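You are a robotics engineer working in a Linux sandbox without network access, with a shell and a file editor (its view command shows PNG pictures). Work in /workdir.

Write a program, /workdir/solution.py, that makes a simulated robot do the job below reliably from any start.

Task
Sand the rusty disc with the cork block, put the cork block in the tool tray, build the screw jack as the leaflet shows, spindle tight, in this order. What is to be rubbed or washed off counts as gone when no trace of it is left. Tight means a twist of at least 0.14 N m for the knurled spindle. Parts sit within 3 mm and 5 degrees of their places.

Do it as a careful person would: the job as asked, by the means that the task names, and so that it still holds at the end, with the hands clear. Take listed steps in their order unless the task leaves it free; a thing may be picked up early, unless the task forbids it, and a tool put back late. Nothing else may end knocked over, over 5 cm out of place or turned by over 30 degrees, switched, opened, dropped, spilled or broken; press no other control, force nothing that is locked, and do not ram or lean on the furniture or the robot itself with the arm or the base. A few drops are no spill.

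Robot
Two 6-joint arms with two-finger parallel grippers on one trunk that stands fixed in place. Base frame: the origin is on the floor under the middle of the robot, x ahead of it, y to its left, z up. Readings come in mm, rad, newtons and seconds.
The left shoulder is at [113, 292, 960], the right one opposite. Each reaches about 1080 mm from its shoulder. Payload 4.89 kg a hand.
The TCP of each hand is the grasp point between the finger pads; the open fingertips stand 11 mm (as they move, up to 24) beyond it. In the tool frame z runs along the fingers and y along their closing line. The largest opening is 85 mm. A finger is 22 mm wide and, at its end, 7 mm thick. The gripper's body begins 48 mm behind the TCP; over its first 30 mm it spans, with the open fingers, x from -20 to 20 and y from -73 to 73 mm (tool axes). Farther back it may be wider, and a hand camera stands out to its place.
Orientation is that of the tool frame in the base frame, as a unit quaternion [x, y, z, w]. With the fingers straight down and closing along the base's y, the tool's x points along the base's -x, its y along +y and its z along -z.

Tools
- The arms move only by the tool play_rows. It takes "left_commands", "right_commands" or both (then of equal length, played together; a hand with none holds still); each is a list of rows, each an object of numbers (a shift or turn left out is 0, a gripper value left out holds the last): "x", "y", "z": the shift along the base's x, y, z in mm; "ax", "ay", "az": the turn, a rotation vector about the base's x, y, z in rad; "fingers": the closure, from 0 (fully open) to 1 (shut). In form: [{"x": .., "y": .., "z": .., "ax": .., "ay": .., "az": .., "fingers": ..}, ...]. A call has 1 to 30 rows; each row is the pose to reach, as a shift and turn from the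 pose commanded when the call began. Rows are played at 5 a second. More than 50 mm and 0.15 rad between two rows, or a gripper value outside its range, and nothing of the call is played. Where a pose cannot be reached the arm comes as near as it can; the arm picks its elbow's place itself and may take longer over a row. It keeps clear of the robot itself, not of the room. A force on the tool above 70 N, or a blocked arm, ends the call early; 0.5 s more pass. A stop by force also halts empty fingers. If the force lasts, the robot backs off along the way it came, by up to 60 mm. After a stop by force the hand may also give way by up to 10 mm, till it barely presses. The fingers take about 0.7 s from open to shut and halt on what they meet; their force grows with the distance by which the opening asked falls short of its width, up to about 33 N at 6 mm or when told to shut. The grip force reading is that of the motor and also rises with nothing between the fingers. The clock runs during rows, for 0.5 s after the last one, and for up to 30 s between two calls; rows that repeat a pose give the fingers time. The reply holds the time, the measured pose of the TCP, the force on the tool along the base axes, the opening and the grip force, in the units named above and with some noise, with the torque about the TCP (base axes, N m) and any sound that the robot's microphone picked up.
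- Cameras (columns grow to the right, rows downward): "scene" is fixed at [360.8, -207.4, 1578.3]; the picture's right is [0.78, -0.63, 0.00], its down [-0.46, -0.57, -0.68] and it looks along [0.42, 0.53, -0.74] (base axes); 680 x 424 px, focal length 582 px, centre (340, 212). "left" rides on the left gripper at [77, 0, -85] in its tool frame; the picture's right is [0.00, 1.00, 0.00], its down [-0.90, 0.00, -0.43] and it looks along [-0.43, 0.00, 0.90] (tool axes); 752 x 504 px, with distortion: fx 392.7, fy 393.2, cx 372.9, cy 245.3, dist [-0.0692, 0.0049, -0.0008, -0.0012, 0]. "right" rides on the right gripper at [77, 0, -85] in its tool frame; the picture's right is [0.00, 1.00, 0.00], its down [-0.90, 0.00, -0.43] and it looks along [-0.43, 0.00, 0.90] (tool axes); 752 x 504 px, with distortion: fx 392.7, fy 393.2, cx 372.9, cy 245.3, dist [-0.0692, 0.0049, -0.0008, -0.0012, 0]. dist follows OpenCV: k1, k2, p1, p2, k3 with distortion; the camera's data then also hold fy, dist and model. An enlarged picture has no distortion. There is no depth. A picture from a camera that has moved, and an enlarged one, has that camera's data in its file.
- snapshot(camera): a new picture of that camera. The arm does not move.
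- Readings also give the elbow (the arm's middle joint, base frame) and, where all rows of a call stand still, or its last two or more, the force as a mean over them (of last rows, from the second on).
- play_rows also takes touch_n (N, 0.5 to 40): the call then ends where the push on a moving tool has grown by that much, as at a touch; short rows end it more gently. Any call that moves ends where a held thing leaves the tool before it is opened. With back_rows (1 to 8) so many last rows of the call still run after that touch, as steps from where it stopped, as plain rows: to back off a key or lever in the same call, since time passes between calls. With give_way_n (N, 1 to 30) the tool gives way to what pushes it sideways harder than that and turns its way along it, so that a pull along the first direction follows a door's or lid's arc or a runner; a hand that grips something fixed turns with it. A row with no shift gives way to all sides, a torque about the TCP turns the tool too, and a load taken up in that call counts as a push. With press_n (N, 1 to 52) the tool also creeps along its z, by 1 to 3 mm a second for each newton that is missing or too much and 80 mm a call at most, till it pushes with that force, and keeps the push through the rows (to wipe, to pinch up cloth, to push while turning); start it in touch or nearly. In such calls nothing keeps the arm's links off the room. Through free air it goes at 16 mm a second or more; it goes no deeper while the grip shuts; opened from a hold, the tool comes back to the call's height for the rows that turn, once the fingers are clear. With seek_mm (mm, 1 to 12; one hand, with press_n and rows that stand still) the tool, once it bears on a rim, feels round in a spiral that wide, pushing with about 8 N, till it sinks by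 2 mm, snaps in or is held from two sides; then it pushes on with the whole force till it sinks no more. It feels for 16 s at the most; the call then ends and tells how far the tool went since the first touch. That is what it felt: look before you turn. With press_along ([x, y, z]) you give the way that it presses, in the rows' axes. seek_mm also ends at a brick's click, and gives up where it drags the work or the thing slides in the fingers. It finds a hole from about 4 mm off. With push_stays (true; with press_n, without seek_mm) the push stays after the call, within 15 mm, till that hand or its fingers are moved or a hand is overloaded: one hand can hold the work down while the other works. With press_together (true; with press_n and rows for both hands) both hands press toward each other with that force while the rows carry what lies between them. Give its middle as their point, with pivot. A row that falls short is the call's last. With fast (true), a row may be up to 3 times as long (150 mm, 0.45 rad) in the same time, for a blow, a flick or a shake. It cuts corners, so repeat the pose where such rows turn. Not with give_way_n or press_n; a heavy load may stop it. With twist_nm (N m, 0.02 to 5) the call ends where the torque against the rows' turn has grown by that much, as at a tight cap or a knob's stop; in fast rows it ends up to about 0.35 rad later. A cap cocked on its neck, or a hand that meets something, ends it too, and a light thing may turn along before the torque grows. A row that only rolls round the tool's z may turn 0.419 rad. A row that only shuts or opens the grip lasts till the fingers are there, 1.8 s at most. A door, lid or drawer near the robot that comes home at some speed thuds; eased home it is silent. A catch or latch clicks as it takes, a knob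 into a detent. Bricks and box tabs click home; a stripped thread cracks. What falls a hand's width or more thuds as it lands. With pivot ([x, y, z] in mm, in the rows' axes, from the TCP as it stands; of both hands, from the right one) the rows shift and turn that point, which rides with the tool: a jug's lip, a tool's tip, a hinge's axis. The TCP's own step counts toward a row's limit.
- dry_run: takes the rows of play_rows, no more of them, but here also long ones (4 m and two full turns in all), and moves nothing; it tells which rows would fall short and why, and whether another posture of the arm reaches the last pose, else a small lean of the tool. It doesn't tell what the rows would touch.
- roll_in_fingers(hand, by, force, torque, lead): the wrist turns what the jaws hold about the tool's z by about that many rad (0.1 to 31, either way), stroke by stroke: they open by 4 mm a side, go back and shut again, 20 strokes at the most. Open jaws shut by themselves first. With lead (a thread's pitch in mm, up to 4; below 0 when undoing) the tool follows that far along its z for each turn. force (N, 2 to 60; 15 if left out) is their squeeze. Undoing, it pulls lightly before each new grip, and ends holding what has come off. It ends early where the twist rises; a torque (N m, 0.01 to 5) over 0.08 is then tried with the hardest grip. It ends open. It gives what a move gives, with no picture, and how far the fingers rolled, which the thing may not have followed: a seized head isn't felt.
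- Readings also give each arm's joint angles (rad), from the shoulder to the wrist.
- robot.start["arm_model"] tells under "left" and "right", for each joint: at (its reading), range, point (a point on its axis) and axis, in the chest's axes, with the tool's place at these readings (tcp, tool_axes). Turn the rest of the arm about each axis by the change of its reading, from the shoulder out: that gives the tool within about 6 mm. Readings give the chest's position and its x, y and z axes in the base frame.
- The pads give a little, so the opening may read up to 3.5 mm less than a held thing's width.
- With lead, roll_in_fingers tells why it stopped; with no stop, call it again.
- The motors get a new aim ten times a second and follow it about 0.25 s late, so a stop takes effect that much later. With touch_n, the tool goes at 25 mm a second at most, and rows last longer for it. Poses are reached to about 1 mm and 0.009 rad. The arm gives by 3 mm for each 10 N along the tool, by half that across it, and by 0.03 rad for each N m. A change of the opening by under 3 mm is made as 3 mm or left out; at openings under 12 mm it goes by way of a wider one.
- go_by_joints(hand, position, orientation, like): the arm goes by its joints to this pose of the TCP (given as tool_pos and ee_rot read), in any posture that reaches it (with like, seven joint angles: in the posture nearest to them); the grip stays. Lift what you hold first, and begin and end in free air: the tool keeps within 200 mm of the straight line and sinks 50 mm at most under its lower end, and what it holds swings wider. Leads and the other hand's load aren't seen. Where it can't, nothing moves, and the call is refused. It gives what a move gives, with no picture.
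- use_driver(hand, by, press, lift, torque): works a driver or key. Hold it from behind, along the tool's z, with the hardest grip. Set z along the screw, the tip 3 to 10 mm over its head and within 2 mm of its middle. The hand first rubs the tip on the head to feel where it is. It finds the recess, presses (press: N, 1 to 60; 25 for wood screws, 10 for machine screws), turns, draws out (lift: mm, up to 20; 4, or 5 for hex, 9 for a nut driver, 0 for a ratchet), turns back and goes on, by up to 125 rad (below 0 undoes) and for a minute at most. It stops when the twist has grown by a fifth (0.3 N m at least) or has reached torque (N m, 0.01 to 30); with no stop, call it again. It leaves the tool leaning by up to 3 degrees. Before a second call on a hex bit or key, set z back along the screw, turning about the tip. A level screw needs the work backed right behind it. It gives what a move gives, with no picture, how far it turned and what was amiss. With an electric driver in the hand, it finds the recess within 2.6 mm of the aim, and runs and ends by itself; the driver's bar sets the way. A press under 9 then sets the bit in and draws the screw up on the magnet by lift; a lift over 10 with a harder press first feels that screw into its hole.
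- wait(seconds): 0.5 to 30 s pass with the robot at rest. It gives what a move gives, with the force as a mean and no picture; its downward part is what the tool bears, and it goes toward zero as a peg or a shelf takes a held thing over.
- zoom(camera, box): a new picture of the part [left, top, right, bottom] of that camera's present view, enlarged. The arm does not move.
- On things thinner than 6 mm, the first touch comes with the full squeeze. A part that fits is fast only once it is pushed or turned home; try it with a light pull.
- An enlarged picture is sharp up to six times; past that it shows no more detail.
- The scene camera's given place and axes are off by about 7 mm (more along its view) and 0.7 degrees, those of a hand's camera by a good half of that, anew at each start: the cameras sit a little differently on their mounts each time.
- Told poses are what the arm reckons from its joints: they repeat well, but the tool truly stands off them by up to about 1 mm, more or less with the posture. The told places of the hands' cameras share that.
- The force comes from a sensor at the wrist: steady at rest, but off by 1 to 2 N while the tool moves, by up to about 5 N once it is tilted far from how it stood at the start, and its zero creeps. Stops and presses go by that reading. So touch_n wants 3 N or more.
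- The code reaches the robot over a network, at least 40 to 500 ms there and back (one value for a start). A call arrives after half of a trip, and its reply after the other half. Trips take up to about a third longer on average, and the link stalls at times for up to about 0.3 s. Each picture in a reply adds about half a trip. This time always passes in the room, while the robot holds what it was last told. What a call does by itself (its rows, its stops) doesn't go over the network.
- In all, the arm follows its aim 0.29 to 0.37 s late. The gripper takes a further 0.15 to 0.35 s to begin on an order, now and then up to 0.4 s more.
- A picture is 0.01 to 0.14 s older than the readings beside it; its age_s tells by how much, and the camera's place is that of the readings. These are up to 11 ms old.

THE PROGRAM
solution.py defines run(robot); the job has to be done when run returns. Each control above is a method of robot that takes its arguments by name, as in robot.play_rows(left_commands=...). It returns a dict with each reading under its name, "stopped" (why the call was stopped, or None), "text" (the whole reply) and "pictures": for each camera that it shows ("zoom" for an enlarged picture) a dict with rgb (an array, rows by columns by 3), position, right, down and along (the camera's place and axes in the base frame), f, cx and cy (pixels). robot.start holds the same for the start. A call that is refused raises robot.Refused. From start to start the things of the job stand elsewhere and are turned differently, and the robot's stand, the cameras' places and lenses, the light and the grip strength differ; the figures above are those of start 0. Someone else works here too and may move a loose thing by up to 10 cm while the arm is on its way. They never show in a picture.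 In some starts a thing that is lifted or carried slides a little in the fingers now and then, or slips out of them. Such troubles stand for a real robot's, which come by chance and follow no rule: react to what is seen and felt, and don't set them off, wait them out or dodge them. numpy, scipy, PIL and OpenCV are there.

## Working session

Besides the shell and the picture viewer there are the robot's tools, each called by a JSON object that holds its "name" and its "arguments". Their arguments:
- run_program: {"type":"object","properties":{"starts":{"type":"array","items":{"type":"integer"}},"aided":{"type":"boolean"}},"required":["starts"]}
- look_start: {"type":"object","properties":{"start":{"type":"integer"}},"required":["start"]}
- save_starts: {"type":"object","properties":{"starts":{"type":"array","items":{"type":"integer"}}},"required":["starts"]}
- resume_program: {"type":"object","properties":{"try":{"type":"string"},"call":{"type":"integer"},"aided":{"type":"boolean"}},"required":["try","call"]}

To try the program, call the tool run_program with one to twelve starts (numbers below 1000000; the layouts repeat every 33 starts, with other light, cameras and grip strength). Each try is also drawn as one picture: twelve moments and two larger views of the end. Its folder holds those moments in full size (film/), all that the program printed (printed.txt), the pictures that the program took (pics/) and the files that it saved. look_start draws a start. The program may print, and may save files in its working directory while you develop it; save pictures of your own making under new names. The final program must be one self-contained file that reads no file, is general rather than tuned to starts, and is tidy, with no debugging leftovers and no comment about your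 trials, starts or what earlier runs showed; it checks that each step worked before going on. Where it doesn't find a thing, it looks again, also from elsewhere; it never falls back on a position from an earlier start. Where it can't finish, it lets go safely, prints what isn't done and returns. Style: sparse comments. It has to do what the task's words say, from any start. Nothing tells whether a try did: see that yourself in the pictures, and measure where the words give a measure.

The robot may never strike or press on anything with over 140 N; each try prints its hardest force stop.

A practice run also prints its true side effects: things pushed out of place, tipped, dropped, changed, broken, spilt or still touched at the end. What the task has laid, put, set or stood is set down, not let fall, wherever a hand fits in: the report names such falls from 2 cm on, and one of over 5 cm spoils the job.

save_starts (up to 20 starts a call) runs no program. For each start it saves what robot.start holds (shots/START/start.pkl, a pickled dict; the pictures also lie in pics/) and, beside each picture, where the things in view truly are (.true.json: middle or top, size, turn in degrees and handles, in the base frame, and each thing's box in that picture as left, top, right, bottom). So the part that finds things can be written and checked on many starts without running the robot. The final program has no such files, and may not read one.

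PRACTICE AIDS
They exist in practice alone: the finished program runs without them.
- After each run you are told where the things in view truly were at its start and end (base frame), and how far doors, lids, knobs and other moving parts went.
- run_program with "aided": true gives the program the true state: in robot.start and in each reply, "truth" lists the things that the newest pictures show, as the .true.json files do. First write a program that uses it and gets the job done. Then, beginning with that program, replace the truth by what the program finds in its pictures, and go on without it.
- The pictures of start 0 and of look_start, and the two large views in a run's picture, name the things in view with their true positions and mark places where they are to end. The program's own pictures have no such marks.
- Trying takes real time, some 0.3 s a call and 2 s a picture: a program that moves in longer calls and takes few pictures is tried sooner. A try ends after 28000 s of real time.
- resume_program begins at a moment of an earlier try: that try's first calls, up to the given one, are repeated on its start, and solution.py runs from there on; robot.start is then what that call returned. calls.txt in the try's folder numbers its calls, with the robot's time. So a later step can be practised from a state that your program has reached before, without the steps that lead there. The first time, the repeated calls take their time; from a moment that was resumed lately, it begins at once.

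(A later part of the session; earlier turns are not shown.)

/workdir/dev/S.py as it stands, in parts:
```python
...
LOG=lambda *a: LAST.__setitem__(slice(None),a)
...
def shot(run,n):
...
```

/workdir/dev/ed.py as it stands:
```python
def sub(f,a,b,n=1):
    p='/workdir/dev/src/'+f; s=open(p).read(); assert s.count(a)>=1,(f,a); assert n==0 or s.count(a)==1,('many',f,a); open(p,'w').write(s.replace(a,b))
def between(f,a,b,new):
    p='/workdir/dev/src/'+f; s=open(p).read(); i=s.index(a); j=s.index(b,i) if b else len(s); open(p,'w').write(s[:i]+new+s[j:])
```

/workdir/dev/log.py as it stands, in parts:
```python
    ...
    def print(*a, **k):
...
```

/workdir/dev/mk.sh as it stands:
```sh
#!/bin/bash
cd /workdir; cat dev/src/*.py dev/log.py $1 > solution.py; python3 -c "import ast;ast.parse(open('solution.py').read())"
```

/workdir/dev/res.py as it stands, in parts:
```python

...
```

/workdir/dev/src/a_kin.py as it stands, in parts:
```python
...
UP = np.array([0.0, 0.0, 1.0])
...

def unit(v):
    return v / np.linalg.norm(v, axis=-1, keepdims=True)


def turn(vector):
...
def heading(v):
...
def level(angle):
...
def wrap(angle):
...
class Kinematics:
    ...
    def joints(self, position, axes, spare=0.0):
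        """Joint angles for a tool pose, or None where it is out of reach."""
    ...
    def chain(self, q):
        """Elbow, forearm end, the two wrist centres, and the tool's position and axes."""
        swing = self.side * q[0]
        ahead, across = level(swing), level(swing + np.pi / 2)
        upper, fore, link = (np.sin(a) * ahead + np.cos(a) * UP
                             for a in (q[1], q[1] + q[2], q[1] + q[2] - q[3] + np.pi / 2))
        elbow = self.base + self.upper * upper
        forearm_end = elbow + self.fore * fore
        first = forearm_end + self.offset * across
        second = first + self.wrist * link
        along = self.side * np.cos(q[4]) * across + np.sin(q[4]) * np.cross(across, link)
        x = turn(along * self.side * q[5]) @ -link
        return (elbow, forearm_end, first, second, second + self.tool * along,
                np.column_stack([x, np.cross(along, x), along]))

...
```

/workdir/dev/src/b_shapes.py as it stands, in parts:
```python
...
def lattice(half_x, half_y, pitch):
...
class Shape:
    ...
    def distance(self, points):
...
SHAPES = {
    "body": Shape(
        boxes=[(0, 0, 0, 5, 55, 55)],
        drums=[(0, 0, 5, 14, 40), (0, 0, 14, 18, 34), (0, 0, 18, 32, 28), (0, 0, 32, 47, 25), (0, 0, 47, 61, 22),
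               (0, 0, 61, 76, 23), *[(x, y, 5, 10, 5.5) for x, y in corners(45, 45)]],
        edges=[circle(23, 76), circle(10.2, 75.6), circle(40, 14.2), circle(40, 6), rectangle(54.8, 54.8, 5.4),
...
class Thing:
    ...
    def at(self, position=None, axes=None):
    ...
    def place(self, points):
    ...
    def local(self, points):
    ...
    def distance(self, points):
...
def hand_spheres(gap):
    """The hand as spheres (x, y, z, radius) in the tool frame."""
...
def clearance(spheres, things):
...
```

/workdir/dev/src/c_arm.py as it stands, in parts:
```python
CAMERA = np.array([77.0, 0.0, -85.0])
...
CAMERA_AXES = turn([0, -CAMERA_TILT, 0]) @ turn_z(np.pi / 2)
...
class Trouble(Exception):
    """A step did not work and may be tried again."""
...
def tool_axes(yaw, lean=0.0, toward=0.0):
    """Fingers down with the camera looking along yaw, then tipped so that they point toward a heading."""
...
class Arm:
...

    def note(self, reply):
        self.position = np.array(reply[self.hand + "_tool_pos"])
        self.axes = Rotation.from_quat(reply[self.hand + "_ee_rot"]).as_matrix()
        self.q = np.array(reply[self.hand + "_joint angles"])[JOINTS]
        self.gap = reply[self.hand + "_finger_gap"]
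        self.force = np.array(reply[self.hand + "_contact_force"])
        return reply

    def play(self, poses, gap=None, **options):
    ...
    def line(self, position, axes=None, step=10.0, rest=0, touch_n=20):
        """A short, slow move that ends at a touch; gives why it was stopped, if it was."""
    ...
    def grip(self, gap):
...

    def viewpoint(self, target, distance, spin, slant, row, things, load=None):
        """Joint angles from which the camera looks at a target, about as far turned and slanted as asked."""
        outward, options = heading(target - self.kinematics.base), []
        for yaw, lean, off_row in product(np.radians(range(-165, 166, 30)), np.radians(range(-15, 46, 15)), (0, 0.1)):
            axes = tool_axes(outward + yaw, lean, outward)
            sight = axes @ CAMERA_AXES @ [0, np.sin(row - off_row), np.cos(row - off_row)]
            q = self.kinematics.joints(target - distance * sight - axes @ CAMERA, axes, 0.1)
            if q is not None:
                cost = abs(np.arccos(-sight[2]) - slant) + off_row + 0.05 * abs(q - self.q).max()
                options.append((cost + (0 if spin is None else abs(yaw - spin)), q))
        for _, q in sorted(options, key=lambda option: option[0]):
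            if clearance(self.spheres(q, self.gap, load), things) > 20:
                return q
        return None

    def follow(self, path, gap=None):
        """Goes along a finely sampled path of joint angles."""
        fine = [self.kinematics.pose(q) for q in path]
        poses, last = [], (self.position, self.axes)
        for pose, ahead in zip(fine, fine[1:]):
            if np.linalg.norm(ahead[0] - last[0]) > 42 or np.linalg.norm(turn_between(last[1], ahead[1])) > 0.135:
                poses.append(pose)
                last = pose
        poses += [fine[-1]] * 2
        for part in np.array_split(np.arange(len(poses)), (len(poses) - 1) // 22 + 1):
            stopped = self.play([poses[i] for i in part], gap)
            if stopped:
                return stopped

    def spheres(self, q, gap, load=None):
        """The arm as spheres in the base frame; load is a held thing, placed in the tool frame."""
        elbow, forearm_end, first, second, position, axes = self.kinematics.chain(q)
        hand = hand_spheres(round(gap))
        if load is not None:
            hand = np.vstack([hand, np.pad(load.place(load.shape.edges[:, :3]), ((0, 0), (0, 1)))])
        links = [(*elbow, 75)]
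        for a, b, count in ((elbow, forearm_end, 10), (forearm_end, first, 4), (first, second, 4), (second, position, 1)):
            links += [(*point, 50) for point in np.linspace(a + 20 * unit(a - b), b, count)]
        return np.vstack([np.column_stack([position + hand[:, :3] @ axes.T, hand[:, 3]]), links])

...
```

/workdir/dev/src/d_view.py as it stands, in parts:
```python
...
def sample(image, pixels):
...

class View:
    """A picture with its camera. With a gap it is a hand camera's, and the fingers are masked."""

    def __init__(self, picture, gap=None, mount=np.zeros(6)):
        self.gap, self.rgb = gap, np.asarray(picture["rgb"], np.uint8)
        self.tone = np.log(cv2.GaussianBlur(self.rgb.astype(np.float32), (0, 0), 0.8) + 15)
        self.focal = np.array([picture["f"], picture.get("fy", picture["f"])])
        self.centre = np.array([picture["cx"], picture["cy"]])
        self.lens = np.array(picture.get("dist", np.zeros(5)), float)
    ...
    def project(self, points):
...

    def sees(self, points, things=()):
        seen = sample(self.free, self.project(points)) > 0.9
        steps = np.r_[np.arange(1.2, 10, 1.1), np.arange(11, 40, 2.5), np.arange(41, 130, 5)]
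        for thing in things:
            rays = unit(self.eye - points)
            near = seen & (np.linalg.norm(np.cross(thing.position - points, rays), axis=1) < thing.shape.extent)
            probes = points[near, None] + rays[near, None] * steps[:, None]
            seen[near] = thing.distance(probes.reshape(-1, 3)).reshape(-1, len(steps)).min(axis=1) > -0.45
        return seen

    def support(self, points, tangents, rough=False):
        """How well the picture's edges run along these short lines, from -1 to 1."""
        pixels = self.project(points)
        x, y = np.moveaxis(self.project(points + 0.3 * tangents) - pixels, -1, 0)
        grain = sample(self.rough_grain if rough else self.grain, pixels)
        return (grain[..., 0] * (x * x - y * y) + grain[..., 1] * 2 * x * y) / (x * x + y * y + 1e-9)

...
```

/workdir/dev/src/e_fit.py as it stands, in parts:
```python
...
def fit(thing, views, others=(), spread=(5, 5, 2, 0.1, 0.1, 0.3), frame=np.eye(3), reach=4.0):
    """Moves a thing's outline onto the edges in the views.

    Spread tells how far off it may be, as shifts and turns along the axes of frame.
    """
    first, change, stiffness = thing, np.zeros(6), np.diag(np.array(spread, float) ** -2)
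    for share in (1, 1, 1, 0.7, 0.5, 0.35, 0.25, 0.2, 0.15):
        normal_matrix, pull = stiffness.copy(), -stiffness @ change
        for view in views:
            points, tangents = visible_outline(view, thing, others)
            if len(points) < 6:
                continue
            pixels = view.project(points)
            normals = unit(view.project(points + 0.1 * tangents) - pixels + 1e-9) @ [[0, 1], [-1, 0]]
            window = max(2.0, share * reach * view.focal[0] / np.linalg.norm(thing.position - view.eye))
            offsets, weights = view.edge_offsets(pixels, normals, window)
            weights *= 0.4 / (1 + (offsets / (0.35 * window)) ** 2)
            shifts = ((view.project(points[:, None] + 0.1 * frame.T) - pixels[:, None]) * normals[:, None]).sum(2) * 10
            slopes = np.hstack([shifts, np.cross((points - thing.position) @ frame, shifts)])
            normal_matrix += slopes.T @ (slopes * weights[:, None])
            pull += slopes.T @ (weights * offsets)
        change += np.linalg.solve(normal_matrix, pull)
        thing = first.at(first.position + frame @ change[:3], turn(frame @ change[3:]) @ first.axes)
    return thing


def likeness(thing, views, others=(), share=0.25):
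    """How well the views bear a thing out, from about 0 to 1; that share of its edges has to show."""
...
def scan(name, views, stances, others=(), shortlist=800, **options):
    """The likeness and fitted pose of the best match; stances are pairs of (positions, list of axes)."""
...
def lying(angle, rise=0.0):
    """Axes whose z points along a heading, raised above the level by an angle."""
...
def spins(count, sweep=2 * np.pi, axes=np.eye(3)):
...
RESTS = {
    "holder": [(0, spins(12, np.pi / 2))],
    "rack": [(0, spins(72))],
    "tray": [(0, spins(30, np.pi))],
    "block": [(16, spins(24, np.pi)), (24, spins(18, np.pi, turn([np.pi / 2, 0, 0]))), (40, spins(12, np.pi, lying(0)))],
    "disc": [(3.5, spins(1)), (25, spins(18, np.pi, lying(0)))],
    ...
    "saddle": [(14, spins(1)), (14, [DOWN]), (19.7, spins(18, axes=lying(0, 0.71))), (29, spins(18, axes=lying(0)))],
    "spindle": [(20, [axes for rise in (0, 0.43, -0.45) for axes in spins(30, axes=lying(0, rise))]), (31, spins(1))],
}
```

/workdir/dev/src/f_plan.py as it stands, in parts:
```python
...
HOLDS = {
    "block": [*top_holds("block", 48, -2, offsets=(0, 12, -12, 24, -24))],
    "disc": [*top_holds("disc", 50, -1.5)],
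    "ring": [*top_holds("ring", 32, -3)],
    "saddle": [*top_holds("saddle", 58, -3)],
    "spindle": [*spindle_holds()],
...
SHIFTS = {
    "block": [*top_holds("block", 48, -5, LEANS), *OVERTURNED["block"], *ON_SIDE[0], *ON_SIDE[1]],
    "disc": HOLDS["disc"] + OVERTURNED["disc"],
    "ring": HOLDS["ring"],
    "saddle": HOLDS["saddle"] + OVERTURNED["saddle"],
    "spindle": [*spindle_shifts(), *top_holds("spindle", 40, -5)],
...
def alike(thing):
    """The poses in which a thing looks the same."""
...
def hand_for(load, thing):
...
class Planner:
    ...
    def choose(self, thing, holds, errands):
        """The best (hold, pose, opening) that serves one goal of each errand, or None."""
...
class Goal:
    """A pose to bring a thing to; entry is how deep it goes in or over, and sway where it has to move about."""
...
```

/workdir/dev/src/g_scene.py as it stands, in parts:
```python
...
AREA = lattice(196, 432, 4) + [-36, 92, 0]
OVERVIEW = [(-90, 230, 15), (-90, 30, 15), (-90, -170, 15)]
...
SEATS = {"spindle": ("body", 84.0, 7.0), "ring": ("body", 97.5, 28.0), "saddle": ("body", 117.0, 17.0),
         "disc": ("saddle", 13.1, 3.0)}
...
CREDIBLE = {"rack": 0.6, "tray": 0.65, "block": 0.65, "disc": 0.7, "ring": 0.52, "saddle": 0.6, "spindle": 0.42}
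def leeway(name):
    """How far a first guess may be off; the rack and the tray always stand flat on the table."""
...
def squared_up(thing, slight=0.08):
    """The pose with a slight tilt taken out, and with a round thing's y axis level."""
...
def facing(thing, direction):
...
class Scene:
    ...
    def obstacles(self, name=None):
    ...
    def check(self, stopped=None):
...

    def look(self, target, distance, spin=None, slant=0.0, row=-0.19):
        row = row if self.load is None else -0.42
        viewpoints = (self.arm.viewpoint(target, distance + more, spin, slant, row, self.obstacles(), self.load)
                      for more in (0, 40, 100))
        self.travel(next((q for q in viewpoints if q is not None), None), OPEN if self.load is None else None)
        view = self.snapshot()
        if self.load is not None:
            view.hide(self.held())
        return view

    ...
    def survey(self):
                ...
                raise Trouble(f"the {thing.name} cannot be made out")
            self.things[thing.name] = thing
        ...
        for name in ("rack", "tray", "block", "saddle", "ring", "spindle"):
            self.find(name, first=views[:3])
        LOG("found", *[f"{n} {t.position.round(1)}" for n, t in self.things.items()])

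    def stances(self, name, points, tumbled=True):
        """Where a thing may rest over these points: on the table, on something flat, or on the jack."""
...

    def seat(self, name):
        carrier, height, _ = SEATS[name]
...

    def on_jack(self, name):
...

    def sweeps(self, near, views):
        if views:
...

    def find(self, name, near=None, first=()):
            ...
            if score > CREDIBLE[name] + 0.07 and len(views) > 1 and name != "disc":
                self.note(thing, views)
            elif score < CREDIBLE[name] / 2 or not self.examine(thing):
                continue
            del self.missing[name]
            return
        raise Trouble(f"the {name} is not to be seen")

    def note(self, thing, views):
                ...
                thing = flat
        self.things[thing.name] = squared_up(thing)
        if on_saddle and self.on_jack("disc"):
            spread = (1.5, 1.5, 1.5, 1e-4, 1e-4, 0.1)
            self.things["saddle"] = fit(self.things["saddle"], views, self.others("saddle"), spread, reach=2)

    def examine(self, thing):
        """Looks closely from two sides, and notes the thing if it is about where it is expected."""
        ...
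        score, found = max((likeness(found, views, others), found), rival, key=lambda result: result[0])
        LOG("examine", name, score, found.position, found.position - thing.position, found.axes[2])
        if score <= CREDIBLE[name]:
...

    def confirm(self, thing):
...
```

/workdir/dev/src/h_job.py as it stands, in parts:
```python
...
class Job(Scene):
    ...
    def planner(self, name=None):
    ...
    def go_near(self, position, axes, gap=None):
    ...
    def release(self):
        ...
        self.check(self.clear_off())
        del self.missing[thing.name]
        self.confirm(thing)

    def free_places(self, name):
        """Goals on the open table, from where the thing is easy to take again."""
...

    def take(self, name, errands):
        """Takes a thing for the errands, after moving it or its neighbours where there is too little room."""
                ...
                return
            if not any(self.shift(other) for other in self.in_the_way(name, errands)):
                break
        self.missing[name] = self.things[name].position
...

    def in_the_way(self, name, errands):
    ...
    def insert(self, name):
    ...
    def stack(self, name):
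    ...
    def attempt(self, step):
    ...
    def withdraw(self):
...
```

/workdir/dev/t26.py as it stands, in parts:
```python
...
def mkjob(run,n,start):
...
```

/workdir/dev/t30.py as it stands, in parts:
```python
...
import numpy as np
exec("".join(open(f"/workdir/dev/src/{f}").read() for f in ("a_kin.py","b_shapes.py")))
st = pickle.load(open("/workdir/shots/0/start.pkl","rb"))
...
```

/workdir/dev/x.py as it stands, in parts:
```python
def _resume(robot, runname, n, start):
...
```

```bash
cd /workdir; grep -A22 "disc slipped" runs/029_start215/log.txt | cut -c1-130; N=$(grep "disc slipped" runs/029_start215/log.txt | sed -E 's/\[([0-9]+)\].*/\1/'); L=$(grep snapshot runs/029_start215/trace.txt | sed -E 's/\[([0-9]+)\].*/\1/' | awk -v n=$N '$1>n' | head -3 | tr '\n' ' '); echo $L; python3 dev/v.py 029_start215 0.65 3 $L
```

```text
[233] PRINT Trying again: the disc slipped out of the fingers
[236] find disc 0.90 [ 778.14 -529.28  743.71] [-0.22  0.12  0.97]
[241] examine disc 0.52 [ 777.89 -527.42  748.61] [-0.25  1.86  4.91] [-0.25  0.2   0.95]
[247] find disc 0.42 [ 660.07 -548.2   762.08] [-0.11  0.04  0.99]
[251] examine disc 0.32 [ 660.18 -547.97  761.85] [ 0.11  0.23 -0.23] [-0.03  0.27  0.96]
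[253] find disc 0.54 [ 379.74 -533.8   764.59] [-1.  0. -0.]
[258] examine disc 0.42 [ 376.71 -528.64  764.51] [-3.03  5.16 -0.08] [-1.  0. -0.]
[260] find disc 0.92 [ 653.13 -268.38  764.51] [-1.    0.    0.01]
[264] examine disc 0.47 [ 662.8  -252.83  768.05] [ 9.67 15.55  3.54] [-0.99 -0.   -0.1 ]
[266] find disc 0.62 [ 813.59 -102.39  764.9 ] [-1.   -0.   -0.07]
[270] examine disc 0.23 [793.84 -81.32 767.94] [-19.75  21.07   3.04] [-1.   -0.   -0.01]
[272] find disc 0.65 [ 805.38 -112.65  764.77] [-1.   -0.   -0.05]
[276] examine disc 0.49 [819.28 -89.95 764.4 ] [13.9  22.7  -0.37] [-1. -0.  0.]
[278] find disc 0.46 [883.29 -38.27 764.62] [-1.    0.   -0.05]
[282] examine disc 0.32 [872.98 -51.04 769.17] [-10.31 -12.77   4.54] [-1.   -0.    0.02]
[284] find disc 0.75 [ 782.24 -525.07  743.4 ] [-0.11  0.13  0.98]
[288] examine disc 0.11 [ 787.29 -540.19  765.51] [  5.05 -15.12  22.11] [-1.   -0.   -0.05]
[290] find disc 0.84 [ 777.75 -529.6   743.09] [-0.12  0.06  0.99]
[294] examine disc 0.46 [ 776.7  -529.45  746.42] [-1.05  0.15  3.33] [-0.25  0.14  0.96]
[296] find disc 0.41 [ 885.14 -360.87  771.5 ] [0.04 0.04 1.  ]
[300] examine disc 0.45 [ 886.29 -360.05  767.64] [ 1.15  0.82 -3.85] [0.06 0.01 1.  ]
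[302] find disc 0.55 [ 907.89 -366.39  764.65] [-1.   -0.   -0.05]
[306] examine disc 0.40 [ 909.76 -364.82  763.56] [ 1.87  1.58 -1.09] [-1. -0.  0.]
236 238 241
```

View /workdir/dev/m.png

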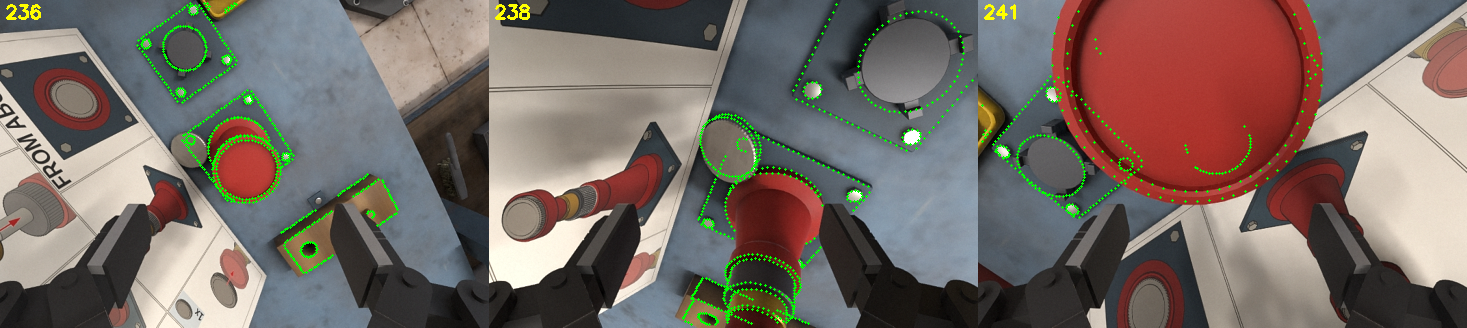

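```bash
cd /workdir/dev; python3 - <<'EOF'
from ed import *
between('c_arm.py', '    def viewpoint(', '    def follow(', '''    def viewpoint(self, target, distance, spin, slant, row, things, load=None, drawback=None):
        """Joint angles from which the camera looks at a target, about as far turned and slanted as asked."""
        outward, options, best = heading(target - self.kinematics.base), [], (np.inf, None)
        for yaw, lean, off_row in product(np.radians(range(-165, 166, 30)), np.radians(range(-15, 46, 15)), (0, 0.1)):
            axes = tool_axes(outward + yaw, lean, outward)
            sight = axes @ CAMERA_AXES @ [0, np.sin(row - off_row), np.cos(row - off_row)]
            eye = target - distance * sight
            q = self.kinematics.joints(eye - axes @ CAMERA, axes, 0.1)
            if q is not None:
                cost = abs(np.arccos(-sight[2]) - slant) + off_row + 0.05 * abs(q - self.q).max()
                options.append((cost + (0 if spin is None else abs(yaw - spin)), q, eye))
        for cost, q, eye in sorted(options, key=first):
            if cost >= best[0]:
                break
            if clearance(self.spheres(q, self.gap, load), things) > 20:
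                best = min(best, (cost + (drawback(eye) if drawback else 0), q), key=first)
        return best[1]

''')
sub('a_kin.py', '''def unit(v):''', '''def first(items):
    return items[0]


def unit(v):''')
sub('c_arm.py', '''        elbow, forearm_end, first, second, position, axes = self.kinematics.chain(q)''', '''        elbow, forearm_end, inner, outer, position, axes = self.kinematics.chain(q)''')
sub('c_arm.py', '(forearm_end, first, 4), (first, second, 4), (second, position, 1)', '(forearm_end, inner, 4), (inner, outer, 4), (outer, position, 1)')
sub('a_kin.py', '''        first = forearm_end + self.offset * across
        second = first + self.wrist * link''', '''        inner = forearm_end + self.offset * across
        outer = inner + self.wrist * link''')
sub('a_kin.py', 'first, second, second + self.tool', 'inner, outer, outer + self.tool')
between('d_view.py', '    def sees(', '    def support(', '''    def sees(self, points, things=()):
        seen = sample(self.free, self.project(points)) > 0.9
        seen[seen] = in_sight(points[seen], self.eye, things)
        return seen

''')
sub('d_view.py', '''class View:''', '''def in_sight(points, eye, things):
    seen, rays = np.ones(len(points), bool), unit(eye - points)
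    steps = np.r_[np.arange(1.2, 10, 1.1), np.arange(11, 40, 2.5), np.arange(41, 150, 5)]
    for thing in things:
        near = seen & (np.linalg.norm(np.cross(thing.position - points, rays), axis=1) < thing.shape.extent)
        probes = points[near, None] + rays[near, None] * steps[:, None]
        seen[near] = thing.distance(probes.reshape(-1, 3)).reshape(-1, len(steps)).min(axis=1) > -0.45
    return seen


class View:''')
sub('e_fit.py', '''    first, change, stiffness = thing,''', '''    guess, change, stiffness = thing,''')
sub('e_fit.py', 'first.at(first.position + frame @ change[:3], turn(frame @ change[3:]) @ first.axes)', 'guess.at(guess.position + frame @ change[:3], turn(frame @ change[3:]) @ guess.axes)')
import re,glob
for f in glob.glob('src/*.py'):
    s=open(f).read(); s=re.sub(r'key=lambda (\w+): \1\[0\]\)', 'key=first)', s); open(f,'w').write(s)
sub('e_fit.py', '''(31, spins(1))],
}''', '''(31, spins(1))],
}

# The ways in which a round, flat thing can lean on a neighbour.
PROPPED = {name: [(radius * np.sin(tilt) + half * np.cos(tilt) + 1, spins(12, axes=turn([0, tilt, 0])))
                  for tilt in (0.3, 0.6, 0.95)] for name, radius, half in (("disc", 25, 3.5), ("ring", 16, 5.5))}''')
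sub('g_scene.py', '''    def look(self, target, distance, spin=None, slant=0.0, row=-0.19):
        row = row if self.load is None else -0.42
        viewpoints = (self.arm.viewpoint(target, distance + more, spin, slant, row, self.obstacles(), self.load)
                      for more in (0, 40, 100))
''', '''    def look(self, target, distance, spin=None, slant=0.0, row=-0.19, drawback=None):
        row, things = row if self.load is None else -0.42, self.obstacles()
        viewpoints = (self.arm.viewpoint(target, distance + more, spin, slant, row, things, self.load, drawback)
                      for more in (0, 40, 100))
''')
sub('g_scene.py', 'self.find(name, first=views[:3])', 'self.find(name, overview=overview)')
between('g_scene.py', '    def stances(', '    def seat(', '''    def stances(self, name, points):
        """Where a thing may rest over these points: on the table, on something flat, propped up or on the jack."""
        ground = np.column_stack([points[:, :2], np.full(len(points), self.room[0].position[2])])
        floors, others = np.zeros(len(points)), self.others(name)
        for height, other in product((4, 20, 28, 35), others if name in HOLDS else []):
            floors[other.distance(ground + (height - 1) * UP) < 0] = height
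        stances = []
        for rests, widest in ((RESTS[name], np.inf), (PROPPED.get(name, []), SHAPES[name].extent)):
            for height, turns in rests:
                positions = ground + np.outer(floors + height, UP)
                room = np.min([other.distance(positions) for other in [*others, *self.room[1:2]]], axis=0)
                stances.append((positions[(room > min(height / 2, 10) - 3) & (room < widest)], turns))
        if name in SEATS and SEATS[name][0] in self.things:
            stances.append((self.seat(name).position + np.outer(np.arange(0, 32, 3), UP), spins(1)))
        if name == "spindle":
            stances += [(self.things["body"].place(76 * UP) + np.outer(np.arange(21, 34, 3), axes[:, 2]), [axes])
                        for rise in (0.83, 1.1, 1.33) for axes in spins(16, axes=lying(0, rise))]
        return stances

    def matches(self, name, views, points):
        """The best match for a thing in its usual stance, then the best in any other."""
        usual, *rare = self.stances(name, points)
        for stances in ([usual], rare):
            yield scan(name, views, stances, self.others(name), spread=leeway(name))

''')
between('g_scene.py', '    def sweeps(', '    def note(', '''    def sweeps(self, near, overview):
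        if near is not None:
            yield [self.look(np.r_[near[:2], self.room[0].position[2] + 15], 330, row=-0.1)]
        yield overview or [self.look(self.room[0].place(point), 380) for point in OVERVIEW]
        for x, slant, spin in ((-170, 0.45, 0), (-30, 0.1, None)):
            for y in (-230, -70, 90, 250, 400):
                yield [self.look(self.room[0].place([x, y, 15]), 270, spin, slant, row=-0.1)]

    def find(self, name, near=None, overview=None):
        self.things.pop(name, None)
        self.missing[name] = near
        for views in self.sweeps(near, overview):
            for score, thing in self.matches(name, views, self.room[0].place(AREA)):
                LOG("find", name, score, thing and thing.position, thing and thing.axes[2])
                if views is overview and score > CREDIBLE[name] + 0.07:
                    self.note(thing, views)
                elif score < CREDIBLE[name] / 2 or not self.examine(thing):
                    continue
                del self.missing[name]
                return
        raise Trouble(f"the {name} is not to be seen")

''')
between('g_scene.py', '    def examine(', '        LOG("examine"', '''    def look_around(self, thing):
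        """Two close views of a thing, from different sides and past its neighbours."""
        views, others, skin = [], self.others(thing.name), thing.place(thing.shape.skin)
        spin = wrap(heading(-self.arm.axes[:, 0]) - heading(thing.position - self.arm.kinematics.base))

        def drawback(eye):
            apart = [np.linalg.norm(unit(eye - thing.position) - unit(view.eye - thing.position)) for view in views]
            return 4 * (1 - in_sight(skin, eye, others).mean()) + 6 * max(0.5 - min(apart, default=1), 0)

        self.things[thing.name] = thing
        try:
            for side in (spin, spin - np.copysign(1.8, spin)):
                views.append(self.look(thing.position, 200, side, 0.4, -0.05, drawback))
        finally:
            self.missing.setdefault(thing.name, thing.position)
            del self.things[thing.name]
        return views

    def examine(self, thing):
        """Looks closely, and notes the thing if it is about where it is expected."""
        name, others, views = thing.name, self.others(thing.name), self.look_around(thing)
        found = fit(thing, views, others, leeway(name))
        score, found = max((likeness(found, views, others), found),
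                           *self.matches(name, views, thing.position + lattice(21, 21, 3)), key=first)
''')
sub('g_scene.py', '''        self.things[thing.name] = squared_up(thing)
        if on_saddle''', '''        self.things[thing.name] = squared_up(thing)
        self.missing.pop(thing.name, None)
        if on_saddle''')
sub('g_scene.py', '''                    self.note(thing, views)
                elif score < CREDIBLE[name] / 2 or not self.examine(thing):
                    continue
                del self.missing[name]
                return
''', '''                    return self.note(thing, views)
                if score > CREDIBLE[name] / 2 and self.examine(thing):
                    return
''')
sub('h_job.py', '''        del self.missing[thing.name]
        self.confirm(thing)''', '''        self.confirm(thing)''')
EOF
grep -n "first" src/*.py | grep -v "key=first" | cut -c1-140; cd ..; dev/mk.sh; cat > dev/t39.py <<'EOF'
import sys; sys.path.insert(0,'/workdir/dev')
from t26 import *
J=mkjob('029_start215',236,215%33); v=shot('029_start215',236)[0]
t0=time.time()
for s,t in J.matches('disc',[v],J.room[0].place(AREA)): print(s,t.position,t.axis,time.time()-t0)
v2=shot('029_start215',238)[0]
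for s,t2 in J.matches('disc',[v,v2],t.position+lattice(21,21,3)): print(s,t2.position,t2.axis,time.time()-t0)
t=facing(squared_up(t2),UP); J.things['disc']=t; print(J.room[0].local(t.position), J.room[0].local(J.room[1].position))
er=[[Goal(p,3) for p in alike(J.seat('disc').at(J.seat('disc').position+3.2*UP))]]
p=J.planner('disc').choose(t,HOLDS['disc'],er); print(p and (p[0].cost,p[2],hand_for(p[0].load,p[1])))
pl=J.free_places('disc'); p=J.planner('disc').choose(t,SHIFTS['disc'],[pl]); print(p and (p[0].cost,p[2],hand_for(p[0].load,p[1])))
EOF
python3 dev/t39.py
```

```text
src/a_kin.py:13:def first(items):
src/e_fit.py:152:# The ways a thing can rest, the usual one first: the height of its origin and its possible axes.
src/f_plan.py:60:# One that lies the wrong way up is turned over by way of its edge, or first moved to where there is room for that.
src/g_scene.py:19:    """How far a first guess may be off; the rack and the tray always stand flat on the table."""
0.8965929850154749 [ 778.14 -529.28  743.71] [ 0.22 -0.12  0.97] 0.6168289184570312
0.8998438265973069 [ 777.7  -528.89  750.09] [ 0.34 -0.22  0.91] 1.1456987857818604
0.8597421086818238 [ 776.86 -528.25  750.65] [ 0.27 -0.19  0.94] 1.5315415859222412
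0.8297717134171589 [ 777.4  -528.66  751.08] [ 0.33 -0.21  0.92] 2.1004793643951416
[ 53.96 -35.05  11.22] [ 75. -24.   0.]
None
None
```

```bash
cd /workdir/dev; python3 - <<'EOF'
from ed import *
sub('f_plan.py', '''        return best[1]


class Goal:''', '''        return best[1]

    def way_to_drag(self, thing, shifts):
        """The first of the shifts by which the shut fingertips can draw a thing, with the hand's pose on its top."""
        column = thing.position + np.outer(np.arange(45, -5, -0.5), UP)
        top, tips, poses = column[np.argmax(thing.distance(column) < 0)], hand_spheres(0)[:, :3], []
        for lean, toward, yaw in product((0.1, 0.35, 0.6, 0.8), np.radians(range(0, 360, 45)), np.radians(range(0, 360, 20))):
            axes = tool_axes(yaw, lean, toward)
            position = top - axes @ tips[np.argmin(tips @ axes[2])]
            if all(self.room(position + up * UP, axes, 0) > 3 for up in (-2, 15, 40)):
                poses.append((position, axes))
        for shift, (position, axes) in product(shifts, poses):
            if all(self.room(position + part * shift + up * UP, axes, 0) > 3
                   for part, up in ((1, -2), (1, 40), (0.3, -2), (0.6, -2))):
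                return shift, position, axes
        return None


class Goal:''')
sub('h_job.py', '''    def take(self, name, errands):''', '''    def drag(self, name):
        """Draws a thing that no hold reaches toward open table, under the shut fingertips."""
        thing, others, shifts = self.things[name], self.others(name) + self.room[1:], []
        outline = thing.place(thing.shape.edges[:, :3])

        def space(shift):
            return min(other.distance(outline + shift).min() for other in others)

        for far, angle in product((20, 40, 60), np.radians(range(0, 360, 15))):
            shift = far * level(angle)
            x, y, _ = self.room[0].local(thing.position + shift)
            if x > -170 and y > -270 and all(space(part * shift) > min(space(0), 1) - 1.5 for part in np.arange(1, 7) / 6):
                shifts.append(shift)
        shifts.sort(key=lambda shift: -min(space(shift), 25) - np.linalg.norm(shift) / 10)
        plan = None if self.on_jack(name) else self.planner(name).way_to_drag(thing, shifts)
        if plan is None:
            return False
        shift, position, axes = plan
        LOG("drag", name, shift, position, axes[:, 2])
        self.go_near(position + 40 * UP, axes)
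        self.arm.grip(0)
        self.missing[name] = thing.position
        self.arm.line(position - 5 * UP, axes, step=2, touch_n=3)
        if self.arm.position[2] < position[2] + 6:
            start = self.arm.position
            self.arm.play([(start + part * shift, axes) for part in np.r_[0, 0, np.linspace(0, 1, 20), 1]],
                          press_n=6, press_along=[0, 0, -1])
        self.check(self.arm.line(self.arm.position + 42 * UP))
        self.confirm(thing.at(thing.position + shift))
        return True

    def take(self, name, errands):''')
sub('h_job.py', '''            if not any(self.shift(other) for other in self.in_the_way(name, errands)):
''', '''            if not any(self.shift(other) for other in self.in_the_way(name, errands)) and not self.drag(name):
''')
EOF
cd ..; cat dev/res.py > dev/x.py; cat >> dev/x.py <<'EOF'

def _run(robot):
    job = _resume(robot, "029_start215", 236, 215 % 33)
    job.sanded = job.tight = True
    job.missing["disc"] = np.array([764, -466, 750.])
    print(job.attempt(lambda: job.stack("disc")))
    print(job.attempt(job.review))
    job.withdraw()
EOF
dev/mk.sh dev/x.py; cat >> dev/t39.py <<'EOF'
class Stop(Exception): pass
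def gn(*a): print(LAST, time.time()-t0); raise Stop
J.go_near=gn; t0=time.time()
try: print(J.drag('disc'))
except Stop: pass
EOF
python3 dev/t39.py | tail -1
```

```text
['drag', 'disc', array([-51.96, -30.  ,   0.  ]), array([ 773.92, -525.88,  780.24]), array([ 0.  ,  0.34, -0.94])] 0.580747127532959
```

```bash
cd /workdir; ls; ls dev dev/src; wc -l dev/src/*.py; cat dev/x.py; cat dev/mk.sh
```

```text
dev
pics
runs
shots
solution.py
start0
dev:
S.py
a.txt
arm0.py
b.txt
cal1.py
e1.py
e2.py
e3.py
e4.py
e5.py
e6.py
ed.py
fits.pkl
gb.pkl
kin.py
lib0.py
log.py
m.png
mk.sh
mont.py
mounts.pkl
o1.py
o2.py
o3.py
o4.py
o5.py
o6.py
o7.py
par.sh
res.py
sheet.py
sheet0.png
sheet1.png
sheet2.png
src
sum.sh
t1.py
t10.py
t11.py
t12.py
t13.py
t14.py
t15.py
t16.py
t17.py
t18.py
t19.py
t2.py
t20.py
t21.py
t22.py
t23.py
t24.py
t25.py
t26.py
t27.py
t28.py
t29.py
t3.py
t30.py
t31.py
t32.py
t33.py
t34.py
t35.py
t36.py
t37.py
t38.py
t39.py
t4.py
t4.txt
t5.py
t6.py
t7.py
t8.py
t9.py
tab.py
util.py
v.py
x.py

dev/src:
a_kin.py
b_shapes.py
c_arm.py
d_view.py
e_fit.py
f_plan.py
g_scene.py
h_job.py
  101 dev/src/a_kin.py
  193 dev/src/b_shapes.py
  120 dev/src/c_arm.py
  161 dev/src/d_view.py
  166 dev/src/e_fit.py
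  167 dev/src/f_plan.py
  268 dev/src/g_scene.py
  413 dev/src/h_job.py
 1589 total


def _resume(robot, runname, n, start):
    import pickle
    st0 = pickle.load(open(f"/workdir/shots/{start}/start.pkl", "rb"))
    for k in ("arm_model",):
        if k not in robot.start: robot.start[k] = st0[k]
    p, st = pickle.load(open(f"/workdir/runs/{runname}/s/{n:03d}.pkl", "rb"))
    job = Job(robot)
    job.arm = job.arms[st["hand"] == "right"]
    job.mount, job.width = st["mount"], st["width"]
    job.things = {k: Thing(*v) for k, v in st["things"].items()}
    job.room = [Thing(*v, sh) for v, sh in zip(st["room"], (ROOM, LEAFLET))]
    job.load = st["load"] and Thing(*st["load"])
    return job

def _run(robot):
    job = _resume(robot, "029_start215", 236, 215 % 33)
    job.sanded = job.tight = True
    job.missing["disc"] = np.array([764, -466, 750.])
    print(job.attempt(lambda: job.stack("disc")))
    print(job.attempt(job.review))
    job.withdraw()
#!/bin/bash
cd /workdir; cat dev/src/*.py dev/log.py $1 > solution.py; python3 -c "import ast;ast.parse(open('solution.py').read())"
```

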